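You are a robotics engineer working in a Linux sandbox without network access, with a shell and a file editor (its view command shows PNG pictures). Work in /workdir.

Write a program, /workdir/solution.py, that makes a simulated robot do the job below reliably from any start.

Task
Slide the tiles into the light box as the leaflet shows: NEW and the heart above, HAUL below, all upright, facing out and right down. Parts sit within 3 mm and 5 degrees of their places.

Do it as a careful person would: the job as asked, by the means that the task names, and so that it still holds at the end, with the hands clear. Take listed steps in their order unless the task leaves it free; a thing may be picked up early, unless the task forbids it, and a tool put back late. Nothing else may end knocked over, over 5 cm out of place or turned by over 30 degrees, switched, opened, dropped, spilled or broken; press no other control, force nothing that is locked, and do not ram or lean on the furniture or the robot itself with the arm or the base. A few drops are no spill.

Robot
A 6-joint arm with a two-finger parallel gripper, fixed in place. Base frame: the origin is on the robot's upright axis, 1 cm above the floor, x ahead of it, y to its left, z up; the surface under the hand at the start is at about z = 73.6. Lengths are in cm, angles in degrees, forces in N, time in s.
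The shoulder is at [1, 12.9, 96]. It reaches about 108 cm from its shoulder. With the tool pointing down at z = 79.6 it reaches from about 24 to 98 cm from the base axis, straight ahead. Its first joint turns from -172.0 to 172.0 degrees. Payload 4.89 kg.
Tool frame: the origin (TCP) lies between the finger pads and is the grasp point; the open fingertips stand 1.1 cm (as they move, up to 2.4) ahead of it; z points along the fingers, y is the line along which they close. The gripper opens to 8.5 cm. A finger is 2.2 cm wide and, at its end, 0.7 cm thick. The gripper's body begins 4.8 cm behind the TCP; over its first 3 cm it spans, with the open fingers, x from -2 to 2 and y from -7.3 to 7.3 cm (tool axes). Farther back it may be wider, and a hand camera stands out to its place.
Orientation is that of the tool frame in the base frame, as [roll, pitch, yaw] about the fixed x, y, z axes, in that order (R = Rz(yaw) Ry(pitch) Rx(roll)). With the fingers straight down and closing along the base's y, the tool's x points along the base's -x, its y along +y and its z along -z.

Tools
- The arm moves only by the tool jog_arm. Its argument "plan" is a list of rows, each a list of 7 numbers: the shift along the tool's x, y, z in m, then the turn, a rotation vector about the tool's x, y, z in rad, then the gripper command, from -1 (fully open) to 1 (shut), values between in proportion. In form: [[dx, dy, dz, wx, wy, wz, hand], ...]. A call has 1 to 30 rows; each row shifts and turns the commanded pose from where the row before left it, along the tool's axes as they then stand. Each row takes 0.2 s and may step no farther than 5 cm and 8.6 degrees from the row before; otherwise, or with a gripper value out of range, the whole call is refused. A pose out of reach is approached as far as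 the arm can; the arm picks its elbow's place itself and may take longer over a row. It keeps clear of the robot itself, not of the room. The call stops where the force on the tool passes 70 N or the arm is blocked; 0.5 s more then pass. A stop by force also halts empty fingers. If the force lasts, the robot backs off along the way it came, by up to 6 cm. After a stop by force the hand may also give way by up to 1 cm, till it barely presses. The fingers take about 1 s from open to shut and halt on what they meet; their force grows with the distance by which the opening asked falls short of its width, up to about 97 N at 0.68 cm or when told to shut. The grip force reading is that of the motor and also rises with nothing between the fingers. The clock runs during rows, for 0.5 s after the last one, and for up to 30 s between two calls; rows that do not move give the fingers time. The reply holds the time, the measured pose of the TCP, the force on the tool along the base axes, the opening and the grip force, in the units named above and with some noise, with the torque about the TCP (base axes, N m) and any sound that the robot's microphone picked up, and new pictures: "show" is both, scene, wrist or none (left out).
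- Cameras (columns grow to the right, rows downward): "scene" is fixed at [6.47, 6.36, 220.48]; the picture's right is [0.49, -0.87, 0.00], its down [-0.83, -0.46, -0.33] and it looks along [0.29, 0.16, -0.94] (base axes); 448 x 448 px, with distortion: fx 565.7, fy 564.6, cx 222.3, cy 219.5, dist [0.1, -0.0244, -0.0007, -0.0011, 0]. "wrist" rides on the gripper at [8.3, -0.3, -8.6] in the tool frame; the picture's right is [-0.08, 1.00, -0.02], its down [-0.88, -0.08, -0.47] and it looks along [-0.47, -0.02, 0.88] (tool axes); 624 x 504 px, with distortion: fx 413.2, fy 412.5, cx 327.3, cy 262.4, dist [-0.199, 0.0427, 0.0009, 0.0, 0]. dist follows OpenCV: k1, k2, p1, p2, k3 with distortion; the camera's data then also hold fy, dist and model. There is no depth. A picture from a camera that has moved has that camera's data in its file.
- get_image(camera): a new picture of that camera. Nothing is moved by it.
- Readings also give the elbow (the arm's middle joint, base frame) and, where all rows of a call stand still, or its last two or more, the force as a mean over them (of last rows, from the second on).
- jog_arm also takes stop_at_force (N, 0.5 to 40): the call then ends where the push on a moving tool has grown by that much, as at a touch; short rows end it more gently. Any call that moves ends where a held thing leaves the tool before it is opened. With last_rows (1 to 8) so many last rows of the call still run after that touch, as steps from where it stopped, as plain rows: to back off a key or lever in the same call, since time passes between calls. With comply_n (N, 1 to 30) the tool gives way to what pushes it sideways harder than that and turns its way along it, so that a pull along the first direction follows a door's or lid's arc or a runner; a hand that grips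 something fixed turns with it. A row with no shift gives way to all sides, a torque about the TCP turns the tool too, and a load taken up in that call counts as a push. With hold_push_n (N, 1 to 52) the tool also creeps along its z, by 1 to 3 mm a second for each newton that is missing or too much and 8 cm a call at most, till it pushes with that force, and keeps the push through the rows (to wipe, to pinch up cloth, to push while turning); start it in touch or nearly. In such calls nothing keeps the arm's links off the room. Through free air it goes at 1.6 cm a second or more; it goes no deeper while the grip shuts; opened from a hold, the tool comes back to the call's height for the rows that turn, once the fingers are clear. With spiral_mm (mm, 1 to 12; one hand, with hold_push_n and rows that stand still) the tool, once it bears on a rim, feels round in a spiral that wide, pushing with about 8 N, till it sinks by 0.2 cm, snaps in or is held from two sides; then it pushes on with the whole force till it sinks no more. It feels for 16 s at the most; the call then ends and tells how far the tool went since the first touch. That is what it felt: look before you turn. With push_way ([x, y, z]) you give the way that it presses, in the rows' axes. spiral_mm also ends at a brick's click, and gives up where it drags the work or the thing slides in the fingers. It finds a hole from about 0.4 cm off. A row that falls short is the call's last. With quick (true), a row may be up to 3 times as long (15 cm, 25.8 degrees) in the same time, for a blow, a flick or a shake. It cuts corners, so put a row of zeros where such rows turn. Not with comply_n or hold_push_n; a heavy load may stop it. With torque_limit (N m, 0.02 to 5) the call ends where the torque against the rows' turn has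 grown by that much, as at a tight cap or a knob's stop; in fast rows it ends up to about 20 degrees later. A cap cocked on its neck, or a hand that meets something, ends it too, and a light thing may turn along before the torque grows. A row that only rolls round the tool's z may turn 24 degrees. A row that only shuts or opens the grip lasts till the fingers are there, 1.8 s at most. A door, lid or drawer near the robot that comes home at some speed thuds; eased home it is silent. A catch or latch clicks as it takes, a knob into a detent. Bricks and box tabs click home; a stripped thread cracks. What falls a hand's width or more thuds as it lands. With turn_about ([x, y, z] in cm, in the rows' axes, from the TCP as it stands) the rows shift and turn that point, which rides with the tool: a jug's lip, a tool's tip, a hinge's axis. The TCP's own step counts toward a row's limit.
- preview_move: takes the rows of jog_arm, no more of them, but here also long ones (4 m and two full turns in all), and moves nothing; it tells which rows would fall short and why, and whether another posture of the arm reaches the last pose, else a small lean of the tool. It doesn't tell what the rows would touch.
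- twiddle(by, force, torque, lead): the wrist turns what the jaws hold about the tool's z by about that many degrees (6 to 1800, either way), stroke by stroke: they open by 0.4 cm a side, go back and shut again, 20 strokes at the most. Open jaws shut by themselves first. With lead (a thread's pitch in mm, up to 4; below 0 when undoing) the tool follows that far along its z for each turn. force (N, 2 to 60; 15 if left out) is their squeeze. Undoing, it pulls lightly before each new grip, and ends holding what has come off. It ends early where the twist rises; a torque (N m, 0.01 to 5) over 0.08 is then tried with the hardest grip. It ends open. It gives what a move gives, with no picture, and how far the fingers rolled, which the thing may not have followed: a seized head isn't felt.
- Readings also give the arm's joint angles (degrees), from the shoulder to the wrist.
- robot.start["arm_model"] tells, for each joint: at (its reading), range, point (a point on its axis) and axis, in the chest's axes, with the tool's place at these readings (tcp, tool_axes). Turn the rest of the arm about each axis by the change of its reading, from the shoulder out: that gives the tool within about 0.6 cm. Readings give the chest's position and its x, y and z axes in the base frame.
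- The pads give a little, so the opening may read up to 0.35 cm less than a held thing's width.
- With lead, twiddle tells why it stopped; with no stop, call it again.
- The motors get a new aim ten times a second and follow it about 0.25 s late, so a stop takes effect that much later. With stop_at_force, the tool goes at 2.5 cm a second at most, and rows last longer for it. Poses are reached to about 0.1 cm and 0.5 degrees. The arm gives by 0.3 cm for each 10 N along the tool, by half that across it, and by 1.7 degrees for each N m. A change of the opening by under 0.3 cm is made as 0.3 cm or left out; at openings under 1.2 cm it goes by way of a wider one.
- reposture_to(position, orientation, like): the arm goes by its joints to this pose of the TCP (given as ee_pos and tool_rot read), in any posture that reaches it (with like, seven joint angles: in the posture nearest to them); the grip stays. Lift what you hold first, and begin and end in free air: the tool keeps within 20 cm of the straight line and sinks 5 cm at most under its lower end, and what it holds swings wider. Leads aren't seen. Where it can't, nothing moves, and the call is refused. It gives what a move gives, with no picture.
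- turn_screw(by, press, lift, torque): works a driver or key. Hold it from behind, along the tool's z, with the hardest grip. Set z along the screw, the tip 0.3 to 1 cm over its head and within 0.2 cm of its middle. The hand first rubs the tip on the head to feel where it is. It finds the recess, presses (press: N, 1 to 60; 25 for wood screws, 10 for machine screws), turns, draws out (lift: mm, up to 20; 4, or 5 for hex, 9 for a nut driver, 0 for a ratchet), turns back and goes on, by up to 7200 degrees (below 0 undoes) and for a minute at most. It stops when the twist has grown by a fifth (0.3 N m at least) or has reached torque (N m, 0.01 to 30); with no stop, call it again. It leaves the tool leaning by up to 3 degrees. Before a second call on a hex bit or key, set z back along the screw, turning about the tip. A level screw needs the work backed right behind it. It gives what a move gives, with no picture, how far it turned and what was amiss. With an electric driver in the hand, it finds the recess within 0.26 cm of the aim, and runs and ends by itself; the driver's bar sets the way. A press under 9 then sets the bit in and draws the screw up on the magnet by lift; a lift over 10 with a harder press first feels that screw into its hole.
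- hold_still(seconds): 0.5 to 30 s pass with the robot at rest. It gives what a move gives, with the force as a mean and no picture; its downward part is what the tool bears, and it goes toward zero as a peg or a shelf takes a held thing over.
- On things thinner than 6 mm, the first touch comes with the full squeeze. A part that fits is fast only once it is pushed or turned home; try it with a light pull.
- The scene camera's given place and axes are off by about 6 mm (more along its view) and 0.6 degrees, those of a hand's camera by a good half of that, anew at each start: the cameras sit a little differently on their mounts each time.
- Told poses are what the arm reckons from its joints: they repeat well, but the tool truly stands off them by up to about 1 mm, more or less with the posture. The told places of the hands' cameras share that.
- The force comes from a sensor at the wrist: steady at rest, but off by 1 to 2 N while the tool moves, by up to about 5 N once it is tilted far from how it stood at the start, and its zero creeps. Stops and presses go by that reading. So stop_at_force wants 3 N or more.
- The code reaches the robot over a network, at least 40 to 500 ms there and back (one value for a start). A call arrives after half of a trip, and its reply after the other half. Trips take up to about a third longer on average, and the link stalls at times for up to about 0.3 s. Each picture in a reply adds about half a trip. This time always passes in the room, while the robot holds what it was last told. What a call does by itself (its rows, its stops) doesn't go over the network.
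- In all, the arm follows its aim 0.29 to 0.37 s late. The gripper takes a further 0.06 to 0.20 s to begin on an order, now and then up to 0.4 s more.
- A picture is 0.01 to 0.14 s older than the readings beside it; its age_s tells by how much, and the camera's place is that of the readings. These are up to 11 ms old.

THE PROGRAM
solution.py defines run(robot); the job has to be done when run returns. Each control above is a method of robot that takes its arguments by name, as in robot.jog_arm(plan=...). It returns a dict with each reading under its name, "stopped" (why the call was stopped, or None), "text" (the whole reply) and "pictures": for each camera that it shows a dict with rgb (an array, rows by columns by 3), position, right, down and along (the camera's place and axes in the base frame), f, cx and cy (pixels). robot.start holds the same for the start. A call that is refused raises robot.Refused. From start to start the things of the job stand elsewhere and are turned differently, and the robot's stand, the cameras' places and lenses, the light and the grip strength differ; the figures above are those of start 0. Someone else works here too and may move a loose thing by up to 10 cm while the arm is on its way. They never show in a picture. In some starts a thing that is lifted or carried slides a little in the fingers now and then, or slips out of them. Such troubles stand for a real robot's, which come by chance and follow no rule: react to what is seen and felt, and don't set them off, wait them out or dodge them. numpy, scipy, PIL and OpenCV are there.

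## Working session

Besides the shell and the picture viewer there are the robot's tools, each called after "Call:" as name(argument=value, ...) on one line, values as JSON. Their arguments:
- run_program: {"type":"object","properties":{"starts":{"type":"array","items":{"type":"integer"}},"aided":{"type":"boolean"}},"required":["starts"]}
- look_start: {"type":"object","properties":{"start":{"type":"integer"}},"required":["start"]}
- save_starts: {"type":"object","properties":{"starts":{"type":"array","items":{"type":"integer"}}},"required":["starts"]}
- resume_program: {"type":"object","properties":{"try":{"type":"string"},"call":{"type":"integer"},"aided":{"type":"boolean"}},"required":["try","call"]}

Start 0 reads:
t: 0.0
ee_pos: [54.71, 33.32, 108.6]
tool_rot: [180.0, 0.0, -180.0]
wrist_force: [0.0, 0.0, 0.0]
ft_torque: [0.0, 0.0, 0.0]
gripper_width: 8.53
finger_force: 0.1
joint angles: [21.3, 11.6, 0.0, 85.5, 97.2, 90.0, 21.3]
elbow: [13.7, 3.8, 137.58]
chest position: [-0.01, -0.01, 96.0]
chest axes: [[1.0, 0.0, 0.0], [0.0, 1.0, 0.0], [0.0, 0.0, 1.0]]
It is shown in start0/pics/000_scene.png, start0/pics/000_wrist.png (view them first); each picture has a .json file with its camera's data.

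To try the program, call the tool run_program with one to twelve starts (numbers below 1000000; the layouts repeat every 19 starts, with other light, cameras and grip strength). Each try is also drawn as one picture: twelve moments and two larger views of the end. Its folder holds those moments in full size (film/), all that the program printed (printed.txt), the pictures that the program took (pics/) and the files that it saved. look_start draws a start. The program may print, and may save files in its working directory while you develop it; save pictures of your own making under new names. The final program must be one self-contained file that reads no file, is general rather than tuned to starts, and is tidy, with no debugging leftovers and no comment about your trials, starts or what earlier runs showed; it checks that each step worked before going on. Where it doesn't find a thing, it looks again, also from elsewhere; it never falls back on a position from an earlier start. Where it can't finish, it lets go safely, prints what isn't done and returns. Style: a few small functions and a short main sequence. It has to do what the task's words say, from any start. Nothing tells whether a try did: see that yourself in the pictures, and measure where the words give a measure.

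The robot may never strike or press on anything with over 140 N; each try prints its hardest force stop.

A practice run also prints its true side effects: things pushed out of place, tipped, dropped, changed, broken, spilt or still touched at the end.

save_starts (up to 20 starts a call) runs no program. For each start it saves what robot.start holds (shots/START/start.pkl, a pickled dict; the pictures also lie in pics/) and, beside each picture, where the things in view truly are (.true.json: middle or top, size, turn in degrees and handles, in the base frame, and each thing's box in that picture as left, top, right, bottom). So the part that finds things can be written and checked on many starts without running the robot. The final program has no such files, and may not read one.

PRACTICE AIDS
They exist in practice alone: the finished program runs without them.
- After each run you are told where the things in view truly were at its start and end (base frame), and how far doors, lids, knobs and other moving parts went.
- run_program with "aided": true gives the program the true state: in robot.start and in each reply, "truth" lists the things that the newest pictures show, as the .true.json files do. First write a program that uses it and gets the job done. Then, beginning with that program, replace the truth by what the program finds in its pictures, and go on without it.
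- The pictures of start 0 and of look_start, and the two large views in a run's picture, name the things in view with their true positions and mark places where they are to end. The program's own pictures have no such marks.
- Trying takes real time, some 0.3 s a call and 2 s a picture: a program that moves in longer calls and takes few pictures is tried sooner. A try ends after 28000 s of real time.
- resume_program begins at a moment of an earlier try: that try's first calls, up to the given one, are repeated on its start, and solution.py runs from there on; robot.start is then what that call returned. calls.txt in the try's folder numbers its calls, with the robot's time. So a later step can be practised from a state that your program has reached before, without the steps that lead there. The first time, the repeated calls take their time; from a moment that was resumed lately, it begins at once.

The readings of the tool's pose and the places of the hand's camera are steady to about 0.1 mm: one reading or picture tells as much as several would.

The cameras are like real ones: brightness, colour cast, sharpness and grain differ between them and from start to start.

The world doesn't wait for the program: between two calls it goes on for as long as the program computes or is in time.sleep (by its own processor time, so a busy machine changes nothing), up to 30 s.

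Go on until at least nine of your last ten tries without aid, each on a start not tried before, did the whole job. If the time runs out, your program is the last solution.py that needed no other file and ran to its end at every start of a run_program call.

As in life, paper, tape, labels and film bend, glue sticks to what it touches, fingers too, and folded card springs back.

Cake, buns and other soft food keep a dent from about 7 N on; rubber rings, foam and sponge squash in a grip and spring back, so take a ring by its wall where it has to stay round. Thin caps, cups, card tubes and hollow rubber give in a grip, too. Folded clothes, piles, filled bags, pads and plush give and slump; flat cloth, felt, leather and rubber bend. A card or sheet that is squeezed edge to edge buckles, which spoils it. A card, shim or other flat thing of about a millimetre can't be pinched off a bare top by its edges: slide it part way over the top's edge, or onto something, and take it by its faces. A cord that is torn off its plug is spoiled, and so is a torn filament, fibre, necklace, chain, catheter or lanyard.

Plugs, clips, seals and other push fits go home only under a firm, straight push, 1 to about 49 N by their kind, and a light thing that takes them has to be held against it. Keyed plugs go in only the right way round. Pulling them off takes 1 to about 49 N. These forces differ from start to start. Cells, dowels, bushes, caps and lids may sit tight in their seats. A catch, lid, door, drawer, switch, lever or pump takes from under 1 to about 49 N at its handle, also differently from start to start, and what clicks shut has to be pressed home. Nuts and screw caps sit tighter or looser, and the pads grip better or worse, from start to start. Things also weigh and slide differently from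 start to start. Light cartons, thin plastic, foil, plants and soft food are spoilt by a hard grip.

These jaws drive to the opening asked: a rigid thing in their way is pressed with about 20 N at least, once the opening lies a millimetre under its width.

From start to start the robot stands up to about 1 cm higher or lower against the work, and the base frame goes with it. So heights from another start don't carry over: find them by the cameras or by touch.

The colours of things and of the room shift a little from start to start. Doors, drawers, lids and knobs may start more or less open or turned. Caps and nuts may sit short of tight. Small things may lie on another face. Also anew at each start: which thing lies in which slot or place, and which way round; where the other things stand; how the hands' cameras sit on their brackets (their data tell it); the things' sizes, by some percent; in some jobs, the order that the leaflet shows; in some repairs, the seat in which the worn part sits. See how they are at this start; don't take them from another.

```bash
cd /workdir; ls -laR . | head -50; cat start0/pics/*.json; nproc; python3 -c "import cv2, scipy, numpy; print(cv2.__version__, scipy.__version__, numpy.__version__)"; pip list 2>/dev/null
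```

```text
.:
total 16
drwxr-xr-x  4 agent agent 4096 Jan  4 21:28 .
drwxr-xr-x 22 root  root  4096 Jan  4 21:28 ..
drwxr-xr-x  2 agent agent 4096 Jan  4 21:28 pics
drwxr-xr-x  3 agent agent 4096 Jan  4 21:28 start0

./pics:
total 8
drwxr-xr-x 2 agent agent 4096 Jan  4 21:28 .
drwxr-xr-x 4 agent agent 4096 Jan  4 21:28 ..

./start0:
total 12
drwxr-xr-x 3 agent agent 4096 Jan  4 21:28 .
drwxr-xr-x 4 agent agent 4096 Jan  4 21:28 ..
drwxr-xr-x 2 agent agent 4096 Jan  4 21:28 pics

./start0/pics:
total 712
drwxr-xr-x 2 agent agent   4096 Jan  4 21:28 .
drwxr-xr-x 3 agent agent   4096 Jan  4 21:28 ..
-rw-r--r-- 1 agent agent    271 Jan  1  1970 000_scene.json
-rw-r--r-- 1 agent agent 315400 Jan  1  1970 000_scene.png
-rw-r--r-- 1 agent agent    270 Jan  1  1970 000_wrist.json
-rw-r--r-- 1 agent agent 389240 Jan  1  1970 000_wrist.png
{"position": [6.47, 6.36, 220.48], "right": [0.4855, -0.8742, 0.0], "down": [-0.8261, -0.4588, -0.3273], "along": [0.2861, 0.1589, -0.9449], "f": 565.7, "cx": 222.3, "cy": 219.5, "fy": 564.6, "dist": [0.1, -0.0244, -0.0007, -0.0011, 0], "model": "radial", "age_s": 0.027}{"position": [46.49, 32.92, 117.17], "right": [0.0839, 0.9961, 0.0249], "down": [0.8766, -0.0857, 0.4736], "along": [0.4739, -0.0179, -0.8804], "f": 413.2, "cx": 327.3, "cy": 262.4, "fy": 412.5, "dist": [-0.199, 0.0427, 0.0009, 0.0, 0], "model": "radial", "age_s": 0.03}2
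4.12.0 1.16.1 2.3.5
```

View /workdir/start0/pics/000_scene.png

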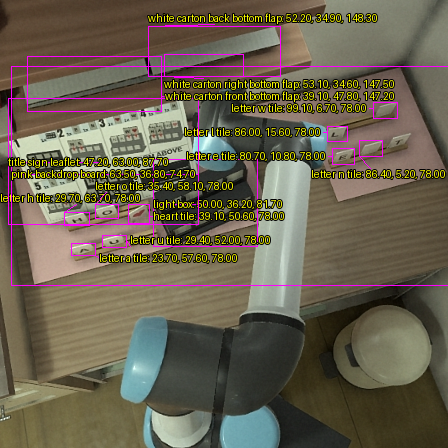

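View /workdir/start0/pics/000_wrist.png

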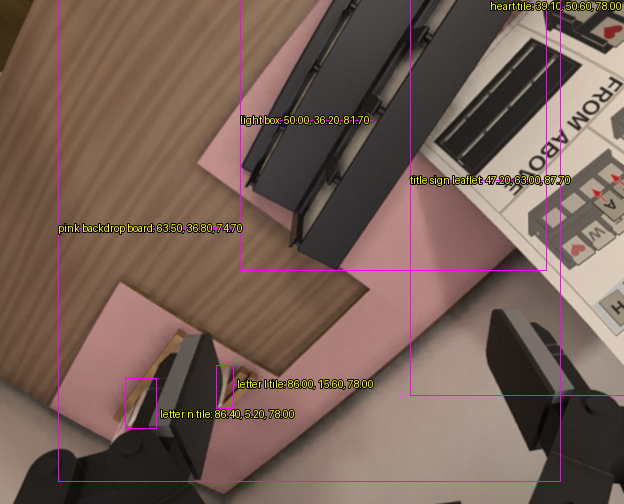

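Call:
save_starts(starts=[0,1,2,3,4,5,6,7,8,9,10,11,12,13,14,15,16,17,18])

```text
shots/0: start.pkl, pics/000_scene.true.json, pics/000_wrist.true.json
shots/1: start.pkl, pics/000_scene.true.json, pics/000_wrist.true.json
shots/2: start.pkl, pics/000_scene.true.json, pics/000_wrist.true.json
shots/3: start.pkl, pics/000_scene.true.json, pics/000_wrist.true.json
shots/4: start.pkl, pics/000_scene.true.json, pics/000_wrist.true.json
shots/5: start.pkl, pics/000_scene.true.json, pics/000_wrist.true.json
shots/6: start.pkl, pics/000_scene.true.json, pics/000_wrist.true.json
shots/7: start.pkl, pics/000_scene.true.json, pics/000_wrist.true.json
shots/8: start.pkl, pics/000_scene.true.json, pics/000_wrist.true.json
shots/9: start.pkl, pics/000_scene.true.json, pics/000_wrist.true.json
shots/10: start.pkl, pics/000_scene.true.json, pics/000_wrist.true.json
shots/11: start.pkl, pics/000_scene.true.json, pics/000_wrist.true.json
shots/12: start.pkl, pics/000_scene.true.json, pics/000_wrist.true.json
shots/13: start.pkl, pics/000_scene.true.json, pics/000_wrist.true.json
shots/14: start.pkl, pics/000_scene.true.json, pics/000_wrist.true.json
shots/15: start.pkl, pics/000_scene.true.json, pics/000_wrist.true.json
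shots/16: start.pkl, pics/000_scene.true.json, pics/000_wrist.true.json
shots/17: start.pkl, pics/000_scene.true.json, pics/000_wrist.true.json
shots/18: start.pkl, pics/000_scene.true.json, pics/000_wrist.true.json
```

Call:
look_start(start=1)

```text
t: 0.0
ee_pos: [44.82, -14.57, 105.39]
tool_rot: [-180.0, 0.0, 180.0]
wrist_force: [0.0, 0.0, 0.0]
ft_torque: [0.0, 0.0, 0.0]
gripper_width: 8.53
finger_force: 0.2
joint angles: [-39.4, -12.5, 0.0, 114.1, 101.7, 90.0, -39.4]
elbow: [-0.61, 6.39, 137.51]
chest position: [0.02, 0.01, 96.0]
chest axes: [[1.0, 0.0, 0.0], [0.0, 1.0, 0.0], [0.0, 0.0, 1.0]]
pictures: runs/002_start1/pics/000_scene.png, runs/002_start1/pics/000_wrist.png
```

```bash
cd /workdir; ls -R shots/0; cat shots/0/pics/000_scene.true.json; echo; cat shots/0/pics/000_wrist.true.json; python3 -c "
import pickle
d=pickle.load(open('shots/0/start.pkl','rb'))
for k,v in d.items():
    if k!='pictures': print(k,v)
for k,v in d['pictures'].items(): print(k,{a:(b if a!='rgb' else b.shape) for a,b in v.items()})
"
```

```text
shots/0:
pics
start.pkl

shots/0/pics:
000_scene.json
000_scene.png
000_scene.true.json
000_wrist.json
000_wrist.png
000_wrist.true.json
{"time_s": 0.0, "things": [{"name": "light box", "centre": [50.0, 36.2, 81.7], "size": [25.3, 11.6, 14.6], "yaw": -35.0, "tilt": 0, "foot_top_z": [74.4, 89.0], "box": [153, 159, 257, 246]}, {"name": "letter n tile", "centre": [86.4, 5.2, 78.0], "size": [5.0, 0.3, 7.2], "yaw": 136.0, "tilt": 0, "foot_top_z": [74.4, 81.6], "box": [359, 140, 382, 156]}, {"name": "letter e tile", "centre": [80.7, 10.8, 78.0], "size": [5.0, 0.3, 7.2], "yaw": -44.0, "tilt": 0, "foot_top_z": [74.4, 81.6], "box": [332, 148, 354, 164]}, {"name": "letter w tile", "centre": [99.1, 6.7, 78.0], "size": [5.0, 0.3, 7.2], "yaw": 136.0,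 "tilt": 0, "foot_top_z": [74.4, 81.6], "box": [373, 102, 397, 118]}, {"name": "heart tile", "centre": [39.1, 50.6, 78.0], "size": [5.0, 0.3, 7.2], "yaw": -28.0, "tilt": 0, "foot_top_z": [74.4, 81.6], "box": [128, 204, 149, 223]}, {"name": "letter h tile", "centre": [29.7, 63.7, 78.0], "size": [5.0, 0.3, 7.2], "yaw": -44.0, "tilt": 0, "foot_top_z": [74.4, 81.6], "box": [64, 212, 89, 225]}, {"name": "letter a tile", "centre": [23.7, 57.6, 78.0], "size": [5.0, 0.3, 7.2], "yaw": -44.0, "tilt": 0, "foot_top_z": [74.4, 81.6], "box": [71, 243, 95, 255]}, {"name": "letter u tile", "centre": [29.4, 52.0, 78.0], "size": [5.0, 0.3, 7.2], "yaw": -44.0, "tilt": 0, "foot_top_z": [74.4, 81.6], "box": [102, 235, 126, 247]}, {"name": "letter l tile", "centre": [86.0, 15.6, 78.0], "size": [5.0, 0.3, 7.2], "yaw": -52.0, "tilt": 0, "foot_top_z": [74.4, 81.6], "box": [327, 126, 347, 141]}, {"name": "pink backdrop board", "centre": [63.5, 36.8, 74.7], "size": [115.0, 35.0, 2.3], "yaw": -44.0, "tilt": 0, "foot_top_z": [73.5, 75.8], "box": [11, 66, 448, 285]}, {"name": "white carton right bottom flap", "centre": [53.1, 34.6, 147.5], "handles": [[48.3, 33.9, 147.4]], "moves": "turns", "axis": [-0.71, 0.7, -0.03], "pivot": [56.3, 37.9, 147.5], "now": -0.0, "shut_open": [90.0, 0.0], "box": [164, 54, 243, 76]}, {"name": "white carton back bottom flap", "centre": [52.2, 34.9, 148.3], "handles": [[51.8, 29.9, 148.3]], "moves": "turns", "axis": [0.71, -0.7, 0.0], "pivot": [55.5, 38.2, 148.3], "now": 0.0, "shut_open": [90.0, 0.0], "box": [148, 26, 280, 76]}, {"name": "title sign leaflet", "centre": [47.2, 63.0, 87.7], "size": [42.0, 19.3, 26.5], "yaw": -44.0, "tilt": 0, "foot_top_z": [74.4, 101.0], "box": [8, 98, 198, 224]}, {"name": "letter o tile", "centre": [35.4, 58.1, 78.0], "size": [5.0, 0.3, 7.2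], "yaw": -44.0, "tilt": 0, "foot_top_z": [74.4, 81.6], "box": [95, 204, 118, 218]}, {"name": "white carton front bottom flap", "centre": [39.1, 47.8, 147.2], "handles": [[34.1, 47.3, 147.2]], "moves": "turns", "axis": [-0.71, 0.7, 0.0], "pivot": [42.4, 51.1, 147.2], "now": 0.0, "shut_open": [90.0, 0.0], "box": [27, 56, 161, 111]}]}
{"time_s": 0.0, "things": [{"name": "light box", "centre": [50.0, 36.2, 81.7], "size": [25.3, 11.6, 14.6], "yaw": -35.0, "tilt": 0, "foot_top_z": [74.4, 89.0], "box": [240, -35, 546, 270]}, {"name": "letter n tile", "centre": [86.4, 5.2, 78.0], "size": [5.0, 0.3, 7.2], "yaw": 136.0, "tilt": 0, "foot_top_z": [74.4, 81.6], "box": [125, 378, 156, 428]}, {"name": "letter e tile", "centre": [80.7, 10.8, 78.0], "size": [5.0, 0.3, 7.2], "yaw": -44.0, "tilt": 0, "foot_top_z": [74.4, 81.6]}, {"name": "letter w tile", "centre": [99.1, 6.7, 78.0], "size": [5.0, 0.3, 7.2], "yaw": 136.0, "tilt": 0, "foot_top_z": [74.4, 81.6]}, {"name": "heart tile", "centre": [39.1, 50.6, 78.0], "size": [5.0, 0.3, 7.2], "yaw": -28.0, "tilt": 0, "foot_top_z": [74.4, 81.6], "box": [505, -25, 518, -17]}, {"name": "letter h tile", "centre": [29.7, 63.7, 78.0], "size": [5.0, 0.3, 7.2], "yaw": -44.0, "tilt": 0, "foot_top_z": [74.4, 81.6]}, {"name": "letter a tile", "centre": [23.7, 57.6, 78.0], "size": [5.0, 0.3, 7.2], "yaw": -44.0, "tilt": 0, "foot_top_z": [74.4, 81.6]}, {"name": "letter u tile", "centre": [29.4, 52.0, 78.0], "size": [5.0, 0.3, 7.2], "yaw": -44.0, "tilt": 0, "foot_top_z": [74.4, 81.6]}, {"name": "letter l tile", "centre": [86.0, 15.6, 78.0], "size": [5.0, 0.3, 7.2], "yaw": -52.0, "tilt": 0, "foot_top_z": [74.4, 81.6], "box": [216, 365, 233, 408]}, {"name": "pink backdrop board", "centre": [63.5, 36.8, 74.7], "size": [115.0, 35.0, 2.3], "yaw": -44.0, "tilt": 0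, "foot_top_z": [73.5, 75.8], "box": [58, -19, 560, 481]}, {"name": "white carton right bottom flap", "centre": [53.1, 34.6, 147.5], "handles": [[48.3, 33.9, 147.4]], "moves": "turns", "axis": [-0.71, 0.7, -0.03], "pivot": [56.3, 37.9, 147.5], "now": -0.0, "shut_open": [90.0, 0.0]}, {"name": "white carton back bottom flap", "centre": [52.2, 34.9, 148.3], "handles": [[51.8, 29.9, 148.3]], "moves": "turns", "axis": [0.71, -0.7, 0.0], "pivot": [55.5, 38.2, 148.3], "now": 0.0, "shut_open": [90.0, 0.0]}, {"name": "title sign leaflet", "centre": [47.2, 63.0, 87.7], "size": [42.0, 19.3, 26.5], "yaw": -44.0, "tilt": 0, "foot_top_z": [74.4, 101.0], "box": [410, -34, 676, 395]}, {"name": "letter o tile", "centre": [35.4, 58.1, 78.0], "size": [5.0, 0.3, 7.2], "yaw": -44.0, "tilt": 0, "foot_top_z": [74.4, 81.6]}, {"name": "white carton front bottom flap", "centre": [39.1, 47.8, 147.2], "handles": [[34.1, 47.3, 147.2]], "moves": "turns", "axis": [-0.71, 0.7, 0.0], "pivot": [42.4, 51.1, 147.2], "now": 0.0, "shut_open": [90.0, 0.0]}]}stopped None
text t: 0.0
ee_pos: [54.71, 33.32, 108.6]
tool_rot: [180.0, 0.0, -180.0]
wrist_force: [0.0, 0.0, 0.0]
ft_torque: [0.0, 0.0, 0.0]
gripper_width: 8.53
finger_force: 0.1
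joint angles: [21.3, 11.6, 0.0, 85.5, 97.2, 90.0, 21.3]
elbow: [13.7, 3.8, 137.58]
chest position: [-0.01, -0.01, 96.0]
chest axes: [[1.0, 0.0, 0.0], [0.0, 1.0, 0.0], [0.0, 0.0, 1.0]]
t 0.0
ee_pos [54.71, 33.32, 108.6]
tool_rot [180.0, 0.0, -180.0]
wrist_force [0.0, 0.0, 0.0]
ft_torque [0.0, 0.0, 0.0]
gripper_width 8.53
finger_force 0.1
joint angles [21.3, 11.6, 0.0, 85.5, 97.2, 90.0, 21.3]
elbow [13.7, 3.8, 137.58]
chest position [-0.01, -0.01, 96.0]
chest axes [[1.0, 0.0, 0.0], [0.0, 1.0, 0.0], [0.0, 0.0, 1.0]]
arm_model {'at': [21.26, 11.63, 0.0, 85.47, 97.16, 89.99, 21.28], 'range': [[-170.0, 170.0], [-95.0, 112.0], [0.0, 0.0], [2.0, 164.0], [-66.0, 273.0], [-170.0, 170.0], [-175.0, 175.0]], 'point': [[6.0, 0.0, 0.0], [1.0, 12.86, 0.0], [1.0, 12.86, 0.0], [13.73, 3.76, 41.63], [49.98, 17.86, 36.78], [45.38, 29.7, 36.78], [54.71, 33.33, 26.79]], 'axis': [[0.0, 0.0, 1.0], [-0.3626, 0.932, 0.0], [0.0, 0.0, 0.0], [-0.3626, 0.932, 0.0], [0.3626, -0.932, 0.0], [-0.932, -0.3626, -0.0009], [0.0008, 0.0005, -1.0]], 'slides': [False, False, False, False, False, False, False], 'tcp': [54.72, 33.34, 12.59], 'tool_axes': [[-1.0, 0.0003, -0.0008], [0.0003, 1.0, 0.0005], [0.0008, 0.0005, -1.0]]}
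scene {'position': array([  6.47,   6.36, 220.48]), 'right': array([ 0.4855, -0.8742,  0.    ]), 'down': array([-0.8261, -0.4588, -0.3273]), 'along': array([ 0.2861,  0.1589, -0.9449]), 'f': 565.7, 'cx': 222.3, 'cy': 219.5, 'fy': 564.6, 'dist': array([ 0.1   , -0.0244, -0.0007, -0.0011,  0.    ]), 'model': 'radial', 'age_s': 0.027, 'rgb': (448, 448, 3)}
wrist {'position': array([ 46.49,  32.92, 117.17]), 'right': array([0.0839, 0.9961, 0.0249]), 'down': array([ 0.8766, -0.0857,  0.4736]), 'along': array([ 0.4739, -0.0179, -0.8804]), 'f': 413.2, 'cx': 327.3, 'cy': 262.4, 'fy': 412.5, 'dist': array([-0.199 ,  0.0427,  0.0009,  0.    ,  0.    ]), 'model': 'radial', 'age_s': 0.03, 'rgb': (504, 624, 3)}
```

View /workdir/runs/002_start1/pics/000_scene.png

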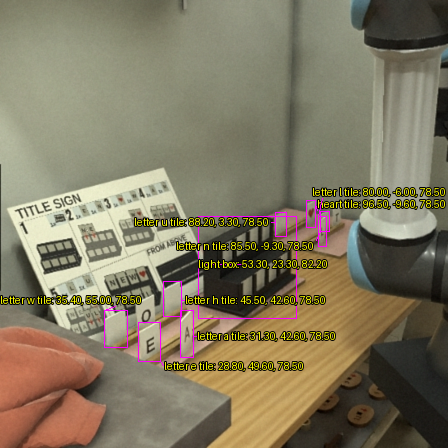

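View /workdir/runs/002_start1/pics/000_wrist.png

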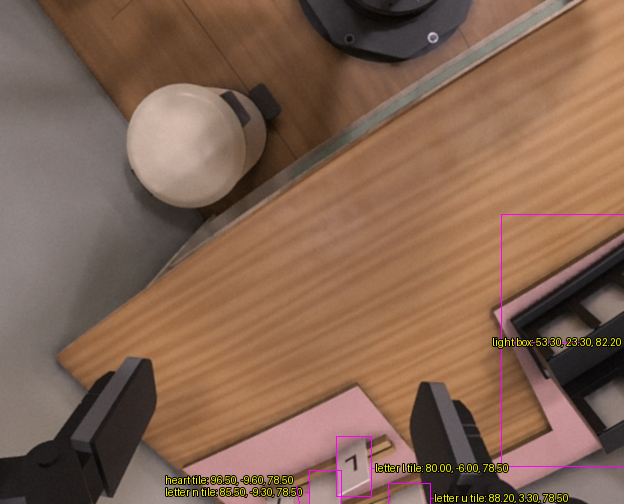

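```bash
cd /workdir; mkdir -p dev; cat > dev/mont.py <<'E'
import pickle,cv2,numpy as np,json
def mont(ims,cols):
    h=max(i.shape[0] for i in ims);w=max(i.shape[1] for i in ims)
    rows=(len(ims)+cols-1)//cols
    o=np.zeros((rows*h,cols*w,3),np.uint8)
    for k,i in enumerate(ims):
        if i.ndim==2:i=np.dstack([i]*3)
        o[k//cols*h:k//cols*h+i.shape[0],k%cols*w:k%cols*w+i.shape[1]]=i
    return o
if __name__=='__main__':
  for cam in ['scene','wrist']:
    ims=[]
    for s in range(19):
        d=pickle.load(open(f'shots/{s}/start.pkl','rb'))
        im=d['pictures'][cam]['rgb'][:,:,::-1].copy()
        cv2.putText(im,str(s),(5,25),0,0.8,(0,255,255),2)
        ims.append(im)
    n=12 if cam=='scene' else 9
    for k in range(0,19,n):
        cv2.imwrite(f'dev/m_{cam}{k//n}.png',mont(ims[k:k+n],4 if cam=='scene' else 3))
E
python3 dev/mont.py
python3 - <<'E'
import json,pickle,numpy as np
for s in range(19):
    d=pickle.load(open(f'shots/{s}/start.pkl','rb'))
    T={}
    for c in ['scene','wrist']:
        for t in json.load(open(f'shots/{s}/pics/000_{c}.true.json'))['things']: T[t['name']]=t
    p=d['pictures']
    print('==',s,d['ee_pos'],d['tool_rot'],d['joint angles'],d['chest position'],'scene',p['scene']['position'],p['scene']['f'],p['scene']['rgb'].shape,'wrist',np.round(p['wrist']['position']-d['ee_pos'],1),p['wrist']['along'],p['wrist']['right'],p['wrist']['f'],p['wrist']['rgb'].shape)
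    for n,t in T.items():
        if 'size' in t: print('   ',n,t['centre'],t['size'],t['yaw'],t['tilt'],t['foot_top_z'])
E
```

```text
== 0 [54.71, 33.32, 108.6] [180.0, 0.0, -180.0] [21.3, 11.6, 0.0, 85.5, 97.2, 90.0, 21.3] [-0.01, -0.01, 96.0] scene [  6.47   6.36 220.48] 565.7 (448, 448, 3) wrist [-8.2 -0.4  8.6] [ 0.4739 -0.0179 -0.8804] [0.0839 0.9961 0.0249] 413.2 (504, 624, 3)
    light box [50.0, 36.2, 81.7] [25.3, 11.6, 14.6] -35.0 0 [74.4, 89.0]
    letter n tile [86.4, 5.2, 78.0] [5.0, 0.3, 7.2] 136.0 0 [74.4, 81.6]
    letter e tile [80.7, 10.8, 78.0] [5.0, 0.3, 7.2] -44.0 0 [74.4, 81.6]
    letter w tile [99.1, 6.7, 78.0] [5.0, 0.3, 7.2] 136.0 0 [74.4, 81.6]
    heart tile [39.1, 50.6, 78.0] [5.0, 0.3, 7.2] -28.0 0 [74.4, 81.6]
    letter h tile [29.7, 63.7, 78.0] [5.0, 0.3, 7.2] -44.0 0 [74.4, 81.6]
    letter a tile [23.7, 57.6, 78.0] [5.0, 0.3, 7.2] -44.0 0 [74.4, 81.6]
    letter u tile [29.4, 52.0, 78.0] [5.0, 0.3, 7.2] -44.0 0 [74.4, 81.6]
    letter l tile [86.0, 15.6, 78.0] [5.0, 0.3, 7.2] -52.0 0 [74.4, 81.6]
    pink backdrop board [63.5, 36.8, 74.7] [115.0, 35.0, 2.3] -44.0 0 [73.5, 75.8]
    title sign leaflet [47.2, 63.0, 87.7] [42.0, 19.3, 26.5] -44.0 0 [74.4, 101.0]
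    letter o tile [35.4, 58.1, 78.0] [5.0, 0.3, 7.2] -44.0 0 [74.4, 81.6]
== 1 [44.82, -14.57, 105.39] [-180.0, 0.0, 180.0] [-39.4, -12.5, 0.0, 114.1, 101.7, 90.0, -39.4] [0.02, 0.01, 96.0] scene [-66.03  61.23 131.58] 592.7 (448, 448, 3) wrist [-8.3  0.4  8.2] [ 0.3919  0.0016 -0.92  ] [-0.0765  0.9966 -0.0309] 394.6 (504, 624, 3)
    light box [53.3, 23.3, 82.2] [25.3, 11.6, 14.6] -47.0 0 [74.9, 89.5]
    letter n tile [85.5, -9.3, 78.5] [5.0, 0.3, 7.2] 129.0 0 [74.9, 82.1]
    letter e tile [28.8, 49.6, 78.5] [5.0, 0.3, 7.2] -51.0 0 [74.9, 82.1]
    letter w tile [35.4, 55.0, 78.5] [5.0, 0.3, 7.2] 129.0 0 [74.9, 82.1]
    heart tile [96.5, -9.6, 78.5] [5.0, 0.3, 7.2] -53.0 0 [74.9, 82.1]
    letter h tile [45.5, 42.6, 78.5] [5.0, 0.3, 7.2] 129.0 0 [74.9, 82.1]
    letter a tile [31.3, 42.6, 78.5] [5.0, 0.3, 7.2] -34.0 0 [74.9, 82.1]
    letter u tile [88.2, 3.3, 78.5] [5.0, 0.3, 7.2] 129.0 0 [74.9, 82.1]
    letter l tile [80.0, -6.0, 78.5] [5.0, 0.3, 7.2] -43.0 0 [74.9, 82.1]
== 2 [11.47, 59.16, 105.04] [180.0, 0.0, 180.0] [71.7, 13.0, 0.0, 89.1, 102.1, 90.0, 71.7] [-0.03, 0.0, 96.01] scene [-118.54   48.56  153.9 ] 598.6 (448, 448, 3) wrist [-7.8 -0.6  8.5] [ 0.3833  0.0271 -0.9232] [-0.0929  0.9957 -0.0094] 359.0 (504, 624, 3)
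    light box [42.3, 45.9, 81.9] [25.3, 11.6, 14.6] -43.0 0 [74.6, 89.2]
    letter n tile [31.1, 63.7, 78.2] [5.0, 0.3, 7.2] 140.0 0 [74.6, 81.8]
    letter e tile [80.6, 33.4, 78.2] [5.0, 0.3, 7.2] -39.0 0 [74.6, 81.8]
    letter w tile [93.0, 23.2, 78.2] [5.0, 0.3, 7.2] 141.0 0 [74.6, 81.8]
    heart tile [74.3, 25.6, 78.2] [5.0, 0.3, 7.2] -39.0 0 [74.6, 81.8]
    letter h tile [16.6, 72.8, 78.2] [5.0, 0.3, 7.2] -52.0 0 [74.6, 81.8]
    letter a tile [13.4, 67.3, 78.2] [5.0, 0.3, 7.2] -39.0 0 [74.6, 81.8]
    letter u tile [19.6, 62.2, 78.2] [5.0, 0.3, 7.2] -39.0 0 [74.6, 81.8]
    letter l tile [79.2, 18.8, 78.2] [5.0, 0.3, 7.2] 143.0 0 [74.6, 81.8]
    letter o tile [25.0, 68.8, 78.2] [5.0, 0.3, 7.2] -39.0 0 [74.6, 81.8]
    title sign leaflet [36.3, 74.7, 87.9] [42.0, 19.3, 26.5] -39.0 0 [74.6, 101.1]
    lipstick box [15.2, 67.0, 149.1] [8.6, 2.6, 2.6] -42.0 0 [147.8, 150.4]
== 3 [37.7, 51.59, 110.54] [-180.0, 0.0, 180.0] [45.6, 13.5, 0.0, 80.3, 93.8, 90.0, 45.6] [-0.02, -0.01, 96.01] scene [-29.46  58.06 145.02] 455.3 (448, 448, 3) wrist [-7.5  0.5  8. ] [ 0.4921  0.0262 -0.8701] [-0.0018  0.9996  0.029 ] 361.0 (504, 624, 3)
    light box [48.4, 37.3, 83.0] [25.3, 11.6, 14.6] -49.0 0 [75.7, 90.3]
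    letter n tile [83.1, 17.9, 79.3] [5.0, 0.3, 7.2] -49.0 0 [75.7, 82.9]
    letter e tile [75.6, 11.3, 79.3] [5.0, 0.3, 7.2] -49.0 0 [75.7, 82.9]
    letter w tile [25.6, 54.4, 79.3] [5.0, 0.3, 7.2] -67.0 0 [75.7, 82.9]
    heart tile [93.7, 6.0, 79.3] [5.0, 0.3, 7.2] -49.0 0 [75.7, 82.9]
    letter h tile [38.5, 53.7, 79.3] [5.0, 0.3, 7.2] 129.0 0 [75.7, 82.9]
    letter a tile [80.9, 5.3, 79.3] [5.0, 0.3, 7.2] 131.0 0 [75.7, 82.9]
    letter u tile [28.5, 67.8, 79.3] [5.0, 0.3, 7.2] 131.0 0 [75.7, 82.9]
    letter l tile [20.4, 60.9, 79.3] [5.0, 0.3, 7.2] 139.0 0 [75.7, 82.9]
    title sign leaflet [45.9, 65.8, 89.0] [42.0, 19.3, 26.5] -49.0 0 [75.7, 102.2]
    letter o tile [33.8, 61.8, 79.3] [5.0, 0.3, 7.2] -49.0 0 [75.7, 82.9]
    pink backdrop board [60.3, 38.5, 75.9] [115.0, 35.0, 2.3] -49.0 0 [74.8, 77.1]
== 4 [23.46, 45.88, 107.66] [-180.0, 0.0, -179.9] [53.3, -1.9, 0.0, 101.7, 99.7, 90.0, 53.2] [0.02, 0.01, 96.0] scene [ -7.8   45.9  176.21] 427.9 (448, 448, 3) wrist [-7.9  0.1  8.3] [ 4.906e-01 -5.000e-04 -8.714e-01] [-0.0122  0.9999 -0.0075] 426.6 (504, 624, 3)
    light box [47.6, 52.9, 82.7] [25.3, 11.6, 14.6] -27.0 0 [75.4, 90.0]
    letter n tile [18.3, 72.5, 79.0] [5.0, 0.3, 7.2] -40.0 0 [75.4, 82.6]
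    letter e tile [24.4, 67.4, 79.0] [5.0, 0.3, 7.2] 140.0 0 [75.4, 82.6]
    letter w tile [85.3, 25.6, 79.0] [5.0, 0.3, 7.2] -40.0 0 [75.4, 82.6]
    heart tile [79.1, 30.7, 79.0] [5.0, 0.3, 7.2] -40.0 0 [75.4, 82.6]
    letter h tile [21.9, 77.3, 79.0] [5.0, 0.3, 7.2] 153.0 0 [75.4, 82.6]
    letter a tile [97.2, 25.4, 79.0] [5.0, 0.3, 7.2] -36.0 0 [75.4, 82.6]
    letter u tile [85.5, 38.4, 79.0] [5.0, 0.3, 7.2] 140.0 0 [75.4, 82.6]
    letter l tile [36.0, 68.8, 79.0] [5.0, 0.3, 7.2] 140.0 0 [75.4, 82.6]
    letter o tile [29.8, 73.9, 79.0] [5.0, 0.3, 7.2] -40.0 0 [75.4, 82.6]
    title sign leaflet [41.2, 79.8, 88.7] [42.0, 19.3, 26.5] -40.0 0 [75.4, 101.9]
== 5 [45.05, 29.71, 111.18] [-179.9, 0.0, -179.9] [21.4, -2.5, 0.0, 97.0, 94.5, 90.0, 21.3] [-0.0, 0.0, 95.99] scene [-26.97  31.41 158.26] 475.7 (448, 448, 3) wrist [-8.1 -0.1  7.9] [ 0.3514  0.0284 -0.9358] [-8.070e-02  9.968e-01 -1.000e-04] 412.9 (504, 624, 3)
    light box [48.1, 42.4, 82.4] [25.3, 11.6, 14.6] -37.0 0 [75.1, 89.7]
    letter n tile [97.9, 14.5, 78.7] [5.0, 0.3, 7.2] -45.0 0 [75.1, 82.3]
    letter e tile [84.9, 25.8, 78.7] [5.0, 0.3, 7.2] 136.0 0 [75.1, 82.3]
    letter w tile [25.7, 68.1, 78.7] [5.0, 0.3, 7.2] 142.0 0 [75.1, 82.3]
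    heart tile [26.2, 56.3, 78.7] [5.0, 0.3, 7.2] 138.0 0 [75.1, 82.3]
    letter h tile [84.1, 13.4, 78.7] [5.0, 0.3, 7.2] -50.0 0 [75.1, 82.3]
    letter a tile [38.5, 59.5, 78.7] [5.0, 0.3, 7.2] 138.0 0 [75.1, 82.3]
    letter u tile [80.1, 19.8, 78.7] [5.0, 0.3, 7.2] 138.0 0 [75.1, 82.3]
    letter l tile [20.9, 63.8, 78.7] [5.0, 0.3, 7.2] 138.0 0 [75.1, 82.3]
    pink backdrop board [61.6, 45.0, 75.4] [115.0, 35.0, 2.3] -42.0 0 [74.2, 76.5]
== 6 [46.26, 12.79, 115.46] [179.9, -0.1, 179.9] [-0.9, -12.3, 0.0, 99.2, 86.8, 89.9, -0.8] [-0.01, -0.0, 95.99] scene [-50.23  75.31 163.88] 622.9 (448, 448, 3) wrist [-8.3 -0.3  8.6] [ 0.4085  0.0537 -0.9112] [0.0668 0.9938 0.0886] 394.5 (504, 624, 3)
    light box [53.2, 39.1, 83.3] [25.3, 11.6, 14.6] -49.0 0 [76.0, 90.6]
    letter n tile [89.0, 8.0, 79.6] [5.0, 0.3, 7.2] 135.0 0 [76.0, 83.2]
    letter e tile [31.2, 54.2, 79.6] [5.0, 0.3, 7.2] -52.0 0 [76.0, 83.2]
    letter w tile [80.6, 13.4, 79.6] [5.0, 0.3, 7.2] -49.0 0 [76.0, 83.2]
    heart tile [44.4, 56.1, 79.6] [5.0, 0.3, 7.2] 135.0 0 [76.0, 83.2]
    letter h tile [27.2, 61.5, 79.6] [5.0, 0.3, 7.2] -45.0 0 [76.0, 83.2]
    letter a tile [90.5, 20.8, 79.6] [5.0, 0.3, 7.2] -45.0 0 [76.0, 83.2]
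    letter u tile [33.2, 67.5, 79.6] [5.0, 0.3, 7.2] -45.0 0 [76.0, 83.2]
    letter l tile [103.1, 8.0, 79.6] [5.0, 0.3, 7.2] 135.0 0 [76.0, 83.2]
== 7 [45.72, 45.4, 107.19] [-180.0, 0.0, 180.0] [36.0, 13.7, 0.0, 85.0, 98.6, 90.0, 35.9] [-0.01, -0.01, 96.0] scene [-30.31  46.05 130.43] 414.7 (448, 448, 3) wrist [-8.  -0.1  8.6] [ 0.3711  0.0618 -0.9266] [-0.0392  0.9979  0.0509] 385.9 (504, 624, 3)
    light box [57.5, 34.0, 82.1] [25.3, 11.6, 14.6] -47.0 0 [74.8, 89.4]
    letter n tile [31.7, 60.2, 78.4] [5.0, 0.3, 7.2] -50.0 0 [74.8, 82.0]
    letter e tile [89.3, 12.1, 78.4] [5.0, 0.3, 7.2] 140.0 0 [74.8, 82.0]
    letter w tile [36.8, 54.0, 78.4] [5.0, 0.3, 7.2] -51.0 0 [74.8, 82.0]
    heart tile [88.7, 1.6, 78.4] [5.0, 0.3, 7.2] 130.0 0 [74.8, 82.0]
    letter h tile [101.5, 1.8, 78.4] [5.0, 0.3, 7.2] -50.0 0 [74.8, 82.0]
    letter a tile [48.4, 53.3, 78.4] [5.0, 0.3, 7.2] -50.0 0 [74.8, 82.0]
    letter u tile [38.2, 65.6, 78.4] [5.0, 0.3, 7.2] 130.0 0 [74.8, 82.0]
    letter l tile [83.6, 7.8, 78.4] [5.0, 0.3, 7.2] -50.0 0 [74.8, 82.0]
    title sign leaflet [55.6, 63.1, 88.1] [42.0, 19.3, 26.5] -50.0 0 [74.8, 101.4]
    letter o tile [43.3, 59.5, 78.4] [5.0, 0.3, 7.2] -50.0 0 [74.8, 82.0]
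    pink backdrop board [69.1, 35.4, 75.1] [115.0, 35.0, 2.3] -50.0 0 [73.9, 76.2]
== 8 [55.67, 21.06, 110.12] [-180.0, 0.0, 180.0] [8.6, 4.4, 0.0, 91.5, 95.9, 90.0, 8.6] [0.01, -0.02, 95.99] scene [-89.63  40.9  215.13] 592.7 (448, 448, 3) wrist [-7.8 -0.1  8.7] [ 0.3764 -0.0237 -0.9262] [-0.0704  0.996  -0.0542] 431.2 (504, 624, 3)
    light box [35.5, 43.3, 82.6] [25.3, 11.6, 14.6] -52.0 0 [75.3, 89.9]
    letter n tile [73.6, 16.7, 78.9] [5.0, 0.3, 7.2] 139.0 0 [75.3, 82.5]
    letter e tile [13.7, 72.0, 78.9] [5.0, 0.3, 7.2] 139.0 0 [75.3, 82.5]
    letter w tile [25.7, 61.5, 78.9] [5.0, 0.3, 7.2] -41.0 0 [75.3, 82.5]
    heart tile [12.7, 57.9, 78.9] [5.0, 0.3, 7.2] 119.0 0 [75.3, 82.5]
    letter h tile [74.2, 29.5, 78.9] [5.0, 0.3, 7.2] 139.0 0 [75.3, 82.5]
    letter a tile [65.4, 20.6, 78.9] [5.0, 0.3, 7.2] 131.0 0 [75.3, 82.5]
    letter u tile [8.1, 65.6, 78.9] [5.0, 0.3, 7.2] -41.0 0 [75.3, 82.5]
    letter l tile [86.2, 19.0, 78.9] [5.0, 0.3, 7.2] 139.0 0 [75.3, 82.5]
    letter t tile [79.6, 11.4, 78.9] [5.0, 0.3, 7.2] -41.0 0 [75.3, 82.5]
== 9 [59.28, 8.92, 109.42] [-180.0, 0.0, -180.0] [-4.8, 4.6, 0.0, 92.3, 96.9, 90.0, -4.8] [-0.01, 0.0, 96.01] scene [-46.43  75.88 175.87] 610.6 (448, 448, 3) wrist [-7.9  0.2  8.5] [ 0.3907 -0.0315 -0.92  ] [-0.0688  0.9956 -0.0633] 372.3 (504, 624, 3)
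    light box [47.7, 37.3, 83.0] [25.3, 11.6, 14.6] -46.0 0 [75.7, 90.3]
    letter n tile [95.0, 6.4, 79.3] [5.0, 0.3, 7.2] 126.0 0 [75.7, 82.9]
    letter e tile [30.4, 68.6, 79.3] [5.0, 0.3, 7.2] 130.0 0 [75.7, 82.9]
    letter w tile [81.0, 4.7, 79.3] [5.0, 0.3, 7.2] 130.0 0 [75.7, 82.9]
    heart tile [40.7, 56.3, 79.3] [5.0, 0.3, 7.2] 130.0 0 [75.7, 82.9]
    letter h tile [75.9, 10.8, 79.3] [5.0, 0.3, 7.2] 130.0 0 [75.7, 82.9]
    letter a tile [29.0, 57.0, 79.3] [5.0, 0.3, 7.2] 130.0 0 [75.7, 82.9]
    letter u tile [23.9, 63.2, 79.3] [5.0, 0.3, 7.2] 130.0 0 [75.7, 82.9]
    letter l tile [81.5, 16.0, 79.3] [5.0, 0.3, 7.2] 129.0 0 [75.7, 82.9]
    letter t tile [86.1, -1.5, 79.3] [5.0, 0.3, 7.2] -50.0 0 [75.7, 82.9]
== 10 [59.98, 2.34, 112.14] [-180.0, 0.0, -180.0] [-11.9, 4.3, 0.0, 88.7, 93.0, 90.0, -11.9] [0.0, -0.02, 96.0] scene [-40.26  54.78 187.05] 616.7 (448, 448, 3) wrist [-8.3 -0.7  8.2] [ 0.3853  0.0489 -0.9215] [0.0182 0.9979 0.0606] 445.0 (504, 624, 3)
    light box [55.0, 46.1, 82.1] [25.3, 11.6, 14.6] -37.0 0 [74.8, 89.4]
    letter n tile [43.1, 60.6, 78.4] [5.0, 0.3, 7.2] -46.0 0 [74.8, 82.0]
    letter e tile [85.2, 21.5, 78.4] [5.0, 0.3, 7.2] 137.0 0 [74.8, 82.0]
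    letter w tile [27.3, 67.3, 78.4] [5.0, 0.3, 7.2] 137.0 0 [74.8, 82.0]
    heart tile [31.6, 59.8, 78.4] [5.0, 0.3, 7.2] 118.0 0 [74.8, 82.0]
    letter h tile [90.2, 27.0, 78.4] [5.0, 0.3, 7.2] 141.0 0 [74.8, 82.0]
    letter a tile [33.2, 73.5, 78.4] [5.0, 0.3, 7.2] 137.0 0 [74.8, 82.0]
    letter u tile [91.0, 16.0, 78.4] [5.0, 0.3, 7.2] -43.0 0 [74.8, 82.0]
    letter l tile [102.6, 16.1, 78.4] [5.0, 0.3, 7.2] 143.0 0 [74.8, 82.0]
== 11 [52.09, 20.55, 108.15] [180.0, -0.1, -180.0] [8.6, 0.0, 0.0, 99.0, 98.9, 90.0, 8.6] [0.01, -0.0, 95.99] scene [  8.78   7.87 220.28] 550.1 (448, 448, 3) wrist [-7.3 -0.2  8. ] [ 0.4727 -0.034  -0.8806] [-0.0203  0.9986 -0.0495] 413.5 (504, 624, 3)
    light box [56.2, 35.6, 83.2] [25.3, 11.6, 14.6] -52.0 0 [75.9, 90.5]
    letter n tile [36.9, 65.7, 79.5] [5.0, 0.3, 7.2] 132.0 0 [75.9, 83.1]
    letter e tile [83.7, 7.4, 79.5] [5.0, 0.3, 7.2] -65.0 0 [75.9, 83.1]
    letter w tile [92.1, 16.5, 79.5] [5.0, 0.3, 7.2] -48.0 0 [75.9, 83.1]
    heart tile [46.6, 52.4, 79.5] [5.0, 0.3, 7.2] 134.0 0 [75.9, 83.1]
    letter h tile [88.5, 3.2, 79.5] [5.0, 0.3, 7.2] -47.0 0 [75.9, 83.1]
    letter a tile [36.0, 54.0, 79.5] [5.0, 0.3, 7.2] 132.0 0 [75.9, 83.1]
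    letter u tile [30.6, 60.0, 79.5] [5.0, 0.3, 7.2] 132.0 0 [75.9, 83.1]
    letter l tile [101.3, 3.4, 79.5] [5.0, 0.3, 7.2] -41.0 0 [75.9, 83.1]
    pink backdrop board [69.1, 36.8, 76.1] [115.0, 35.0, 2.3] -48.0 0 [75.0, 77.3]
== 12 [53.25, 33.08, 108.17] [180.0, 0.1, -179.9] [21.5, 9.8, 0.0, 88.3, 98.2, 90.0, 21.5] [-0.02, 0.02, 95.99] scene [-78.91  34.75 220.49] 598.6 (448, 448, 3) wrist [-7.8  0.1  8.1] [ 0.5038 -0.0418 -0.8628] [ 0.0699  0.9975 -0.0075] 373.5 (504, 624, 3)
    light box [42.3, 38.5, 82.7] [25.3, 11.6, 14.6] -38.0 0 [75.4, 90.0]
    letter n tile [17.4, 66.7, 79.0] [5.0, 0.3, 7.2] -41.0 0 [75.4, 82.6]
    letter e tile [27.9, 54.7, 79.0] [5.0, 0.3, 7.2] 134.0 0 [75.4, 82.6]
    letter w tile [77.9, 22.6, 79.0] [5.0, 0.3, 7.2] -43.0 0 [75.4, 82.6]
    heart tile [17.9, 55.1, 79.0] [5.0, 0.3, 7.2] 139.0 0 [75.4, 82.6]
    letter h tile [11.9, 60.3, 79.0] [5.0, 0.3, 7.2] 139.0 0 [75.4, 82.6]
    letter a tile [77.8, 11.9, 79.0] [5.0, 0.3, 7.2] -41.0 0 [75.4, 82.6]
    letter u tile [90.4, 14.3, 79.0] [5.0, 0.3, 7.2] -41.0 0 [75.4, 82.6]
    letter l tile [71.7, 17.2, 79.0] [5.0, 0.3, 7.2] 139.0 0 [75.4, 82.6]
    pink backdrop board [52.9, 42.0, 75.6] [115.0, 35.0, 2.3] -41.0 0 [74.5, 76.8]
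== 13 [47.61, 30.47, 108.04] [179.9, 0.0, -180.0] [21.1, 1.4, 0.0, 97.7, 99.2, 89.9, 21.1] [0.01, -0.02, 96.02] scene [-45.22  63.37 180.32] 598.6 (448, 448, 3) wrist [-8.5 -0.4  8.5] [ 0.4374 -0.0167 -0.8991] [-0.079   0.9953 -0.057 ] 415.2 (504, 624, 3)
    light box [50.4, 34.3, 82.2] [25.3, 11.6, 14.6] -48.0 0 [74.9, 89.5]
    letter n tile [77.8, 8.5, 78.5] [5.0, 0.3, 7.2] -48.0 0 [74.9, 82.1]
    letter e tile [24.0, 59.0, 78.5] [5.0, 0.3, 7.2] 132.0 0 [74.9, 82.1]
    letter w tile [28.1, 50.9, 78.5] [5.0, 0.3, 7.2] 133.0 0 [74.9, 82.1]
    heart tile [84.2, 4.5, 78.5] [5.0, 0.3, 7.2] 134.0 0 [74.9, 82.1]
    letter a tile [29.0, 63.2, 78.5] [5.0, 0.3, 7.2] 135.0 0 [74.9, 82.1]
    letter u tile [41.0, 52.7, 78.5] [5.0, 0.3, 7.2] 132.0 0 [74.9, 82.1]
    letter l tile [85.2, 15.2, 78.5] [5.0, 0.3, 7.2] -48.0 0 [74.9, 82.1]
    pink backdrop board [62.3, 35.6, 75.2] [115.0, 35.0, 2.3] -48.0 0 [74.0, 76.3]
    title sign leaflet [47.7, 62.8, 88.2] [42.0, 19.3, 26.5] -48.0 0 [74.9, 101.5]
    letter o tile [35.6, 58.7, 78.5] [5.0, 0.3, 7.2] -48.0 0 [74.9, 82.1]
== 14 [49.89, -16.08, 110.92] [180.0, 0.0, -180.0] [-36.7, -5.8, 0.0, 100.4, 94.6, 90.0, -36.7] [-0.01, 0.01, 96.0] scene [-17.43  48.38 158.57] 494.4 (448, 448, 3) wrist [-8.3  0.3  8.5] [ 0.4477 -0.0272 -0.8938] [-0.0698  0.9955 -0.0652] 397.3 (504, 624, 3)
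    light box [52.7, 27.2, 82.3] [25.3, 11.6, 14.6] -49.0 0 [75.0, 89.6]
    letter n tile [100.2, -2.3, 78.6] [5.0, 0.3, 7.2] 133.0 0 [75.0, 82.2]
    letter e tile [87.5, -3.2, 78.6] [5.0, 0.3, 7.2] -47.0 0 [75.0, 82.2]
    letter w tile [33.6, 58.0, 78.6] [5.0, 0.3, 7.2] -47.0 0 [75.0, 82.2]
    heart tile [27.4, 52.2, 78.6] [5.0, 0.3, 7.2] -47.0 0 [75.0, 82.2]
    letter h tile [32.8, 46.3, 78.6] [5.0, 0.3, 7.2] -47.0 0 [75.0, 82.2]
    letter a tile [82.0, 2.7, 78.6] [5.0, 0.3, 7.2] 133.0 0 [75.0, 82.2]
    letter u tile [42.7, 45.4, 78.6] [5.0, 0.3, 7.2] 128.0 0 [75.0, 82.2]
    letter l tile [88.9, 6.7, 78.6] [5.0, 0.3, 7.2] 124.0 0 [75.0, 82.2]
== 15 [48.29, 29.46, 107.73] [180.0, 0.2, -180.0] [19.8, 1.4, 0.0, 98.3, 99.9, 90.1, 19.8] [-0.0, 0.01, 96.0] scene [ 19.39  10.76 190.27] 392.3 (448, 448, 3) wrist [-7.4 -0.6  8. ] [ 0.3727 -0.0516 -0.9265] [-0.0279  0.9974 -0.0667] 429.0 (504, 624, 3)
    light box [49.6, 32.5, 83.6] [25.3, 11.6, 14.6] -49.0 1 [76.2, 91.0]
    letter n tile [23.6, 65.8, 80.0] [5.0, 0.3, 7.2] -39.0 0 [76.4, 83.6]
    letter e tile [36.1, 55.8, 80.0] [5.0, 0.3, 7.2] 141.0 0 [76.4, 83.6]
    letter w tile [79.5, 18.1, 80.0] [5.0, 0.3, 7.2] 141.0 0 [76.4, 83.6]
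    heart tile [18.3, 59.2, 80.0] [5.0, 0.3, 7.2] 141.0 0 [76.4, 83.6]
    letter h tile [24.5, 54.2, 80.0] [5.0, 0.3, 7.2] -39.0 0 [76.4, 83.6]
    letter a tile [83.6, 24.5, 80.0] [5.0, 0.3, 7.2] -20.0 0 [76.4, 83.6]
    letter u tile [98.3, 15.8, 80.0] [5.0, 0.3, 7.2] -39.0 0 [76.4, 83.6]
    letter l tile [84.4, 11.1, 80.0] [5.0, 0.3, 7.2] 134.0 0 [76.4, 83.6]
    pink backdrop board [59.9, 42.3, 76.6] [115.0, 35.0, 2.3] -39.0 0 [75.5, 77.8]
    title sign leaflet [41.1, 66.8, 89.7] [42.0, 19.3, 26.5] -39.0 0 [76.4, 102.9]
== 16 [29.06, 43.56, 104.4] [180.0, 0.0, 180.0] [46.3, -0.7, 0.0, 105.3, 104.6, 90.0, 46.3] [0.0, -0.01, 96.0] scene [-36.78  44.43 123.05] 429.9 (448, 448, 3) wrist [-8.1  0.4  8.6] [ 0.3719 -0.0048 -0.9282] [0.0382 0.9992 0.0101] 394.0 (504, 624, 3)
    light box [52.6, 30.4, 82.6] [25.3, 11.6, 14.6] -47.0 0 [75.3, 89.9]
    letter n tile [81.8, 3.2, 78.9] [5.0, 0.3, 7.2] -48.0 0 [75.3, 82.5]
    letter e tile [34.2, 59.3, 78.9] [5.0, 0.3, 7.2] 132.0 0 [75.3, 82.5]
    letter w tile [27.9, 53.6, 78.9] [5.0, 0.3, 7.2] -48.0 0 [75.3, 82.5]
    heart tile [86.0, -4.0, 78.9] [5.0, 0.3, 7.2] 134.0 0 [75.3, 82.5]
    letter h tile [97.2, -1.9, 78.9] [5.0, 0.3, 7.2] 127.0 0 [75.3, 82.5]
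    letter a tile [31.2, 46.1, 78.9] [5.0, 0.3, 7.2] -63.0 0 [75.3, 82.5]
    letter u tile [44.9, 47.4, 78.9] [5.0, 0.3, 7.2] 132.0 0 [75.3, 82.5]
    letter l tile [89.2, 9.9, 78.9] [5.0, 0.3, 7.2] 132.0 0 [75.3, 82.5]
    letter o tile [39.5, 53.3, 78.9] [5.0, 0.3, 7.2] -48.0 0 [75.3, 82.5]
    title sign leaflet [51.7, 57.5, 88.5] [42.0, 19.3, 26.5] -48.0 0 [75.3, 101.8]
== 17 [36.42, 31.64, 109.55] [180.0, 0.0, 180.0] [28.3, -9.8, 0.0, 105.8, 96.1, 90.0, 28.3] [0.02, 0.02, 96.01] scene [-25.78  54.73 202.59] 592.7 (448, 448, 3) wrist [-8.2  0.1  8.1] [ 0.3814 -0.0256 -0.9241] [-0.0348  0.9985 -0.0419] 431.4 (504, 624, 3)
    light box [58.2, 42.3, 81.6] [25.3, 11.6, 14.6] -126.0 1 [74.2, 89.1]
    letter n tile [28.7, 78.7, 78.1] [5.0, 0.3, 7.2] 138.0 0 [74.5, 81.7]
    letter e tile [23.0, 72.4, 78.1] [5.0, 0.3, 7.2] 138.0 0 [74.5, 81.7]
    letter w tile [88.8, 35.6, 78.1] [5.0, 0.3, 7.2] 138.0 0 [74.5, 81.7]
    heart tile [87.0, 21.3, 78.1] [5.0, 0.3, 7.2] -44.0 0 [74.5, 81.7]
    letter h tile [100.7, 25.0, 78.1] [5.0, 0.3, 7.2] -42.0 0 [74.5, 81.7]
    letter a tile [82.1, 28.2, 78.1] [5.0, 0.3, 7.2] 138.0 0 [74.5, 81.7]
    letter u tile [29.0, 67.0, 78.1] [5.0, 0.3, 7.2] -42.0 0 [74.5, 81.7]
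    letter l tile [40.6, 68.0, 78.1] [5.0, 0.3, 7.2] -42.0 0 [74.5, 81.7]
== 18 [43.94, 20.84, 110.55] [-180.0, 0.1, 180.0] [10.8, -10.8, 0.0, 105.2, 94.5, 90.0, 10.8] [-0.01, 0.0, 96.01] scene [-60.19  58.47 180.21] 610.6 (448, 448, 3) wrist [-8.3 -0.6  8.1] [ 0.4728 -0.0582 -0.8793] [-0.0208  0.9968 -0.0772] 447.4 (504, 624, 3)
    light box [40.2, 35.1, 82.9] [25.3, 11.6, 14.6] -49.0 1 [75.5, 90.4]
    letter n tile [75.2, 28.1, 79.3] [5.0, 0.3, 7.2] -39.0 0 [75.7, 82.9]
    letter e tile [11.7, 66.1, 79.3] [5.0, 0.3, 7.2] 135.0 0 [75.7, 82.9]
    letter w tile [87.4, 15.9, 79.3] [5.0, 0.3, 7.2] 146.0 0 [75.7, 82.9]
    heart tile [8.3, 60.6, 79.3] [5.0, 0.3, 7.2] 141.0 0 [75.7, 82.9]
    letter h tile [69.0, 20.3, 79.3] [5.0, 0.3, 7.2] -39.0 0 [75.7, 82.9]
    letter a tile [75.2, 15.3, 79.3] [5.0, 0.3, 7.2] 141.0 0 [75.7, 82.9]
    letter u tile [13.8, 56.2, 79.3] [5.0, 0.3, 7.2] 141.0 0 [75.7, 82.9]
    letter l tile [25.3, 57.8, 79.3] [5.0, 0.3, 7.2] 141.0 0 [75.7, 82.9]
    pink backdrop board [49.2, 44.5, 76.0] [115.0, 35.0, 2.3] -39.0 0 [74.8, 77.1]
```

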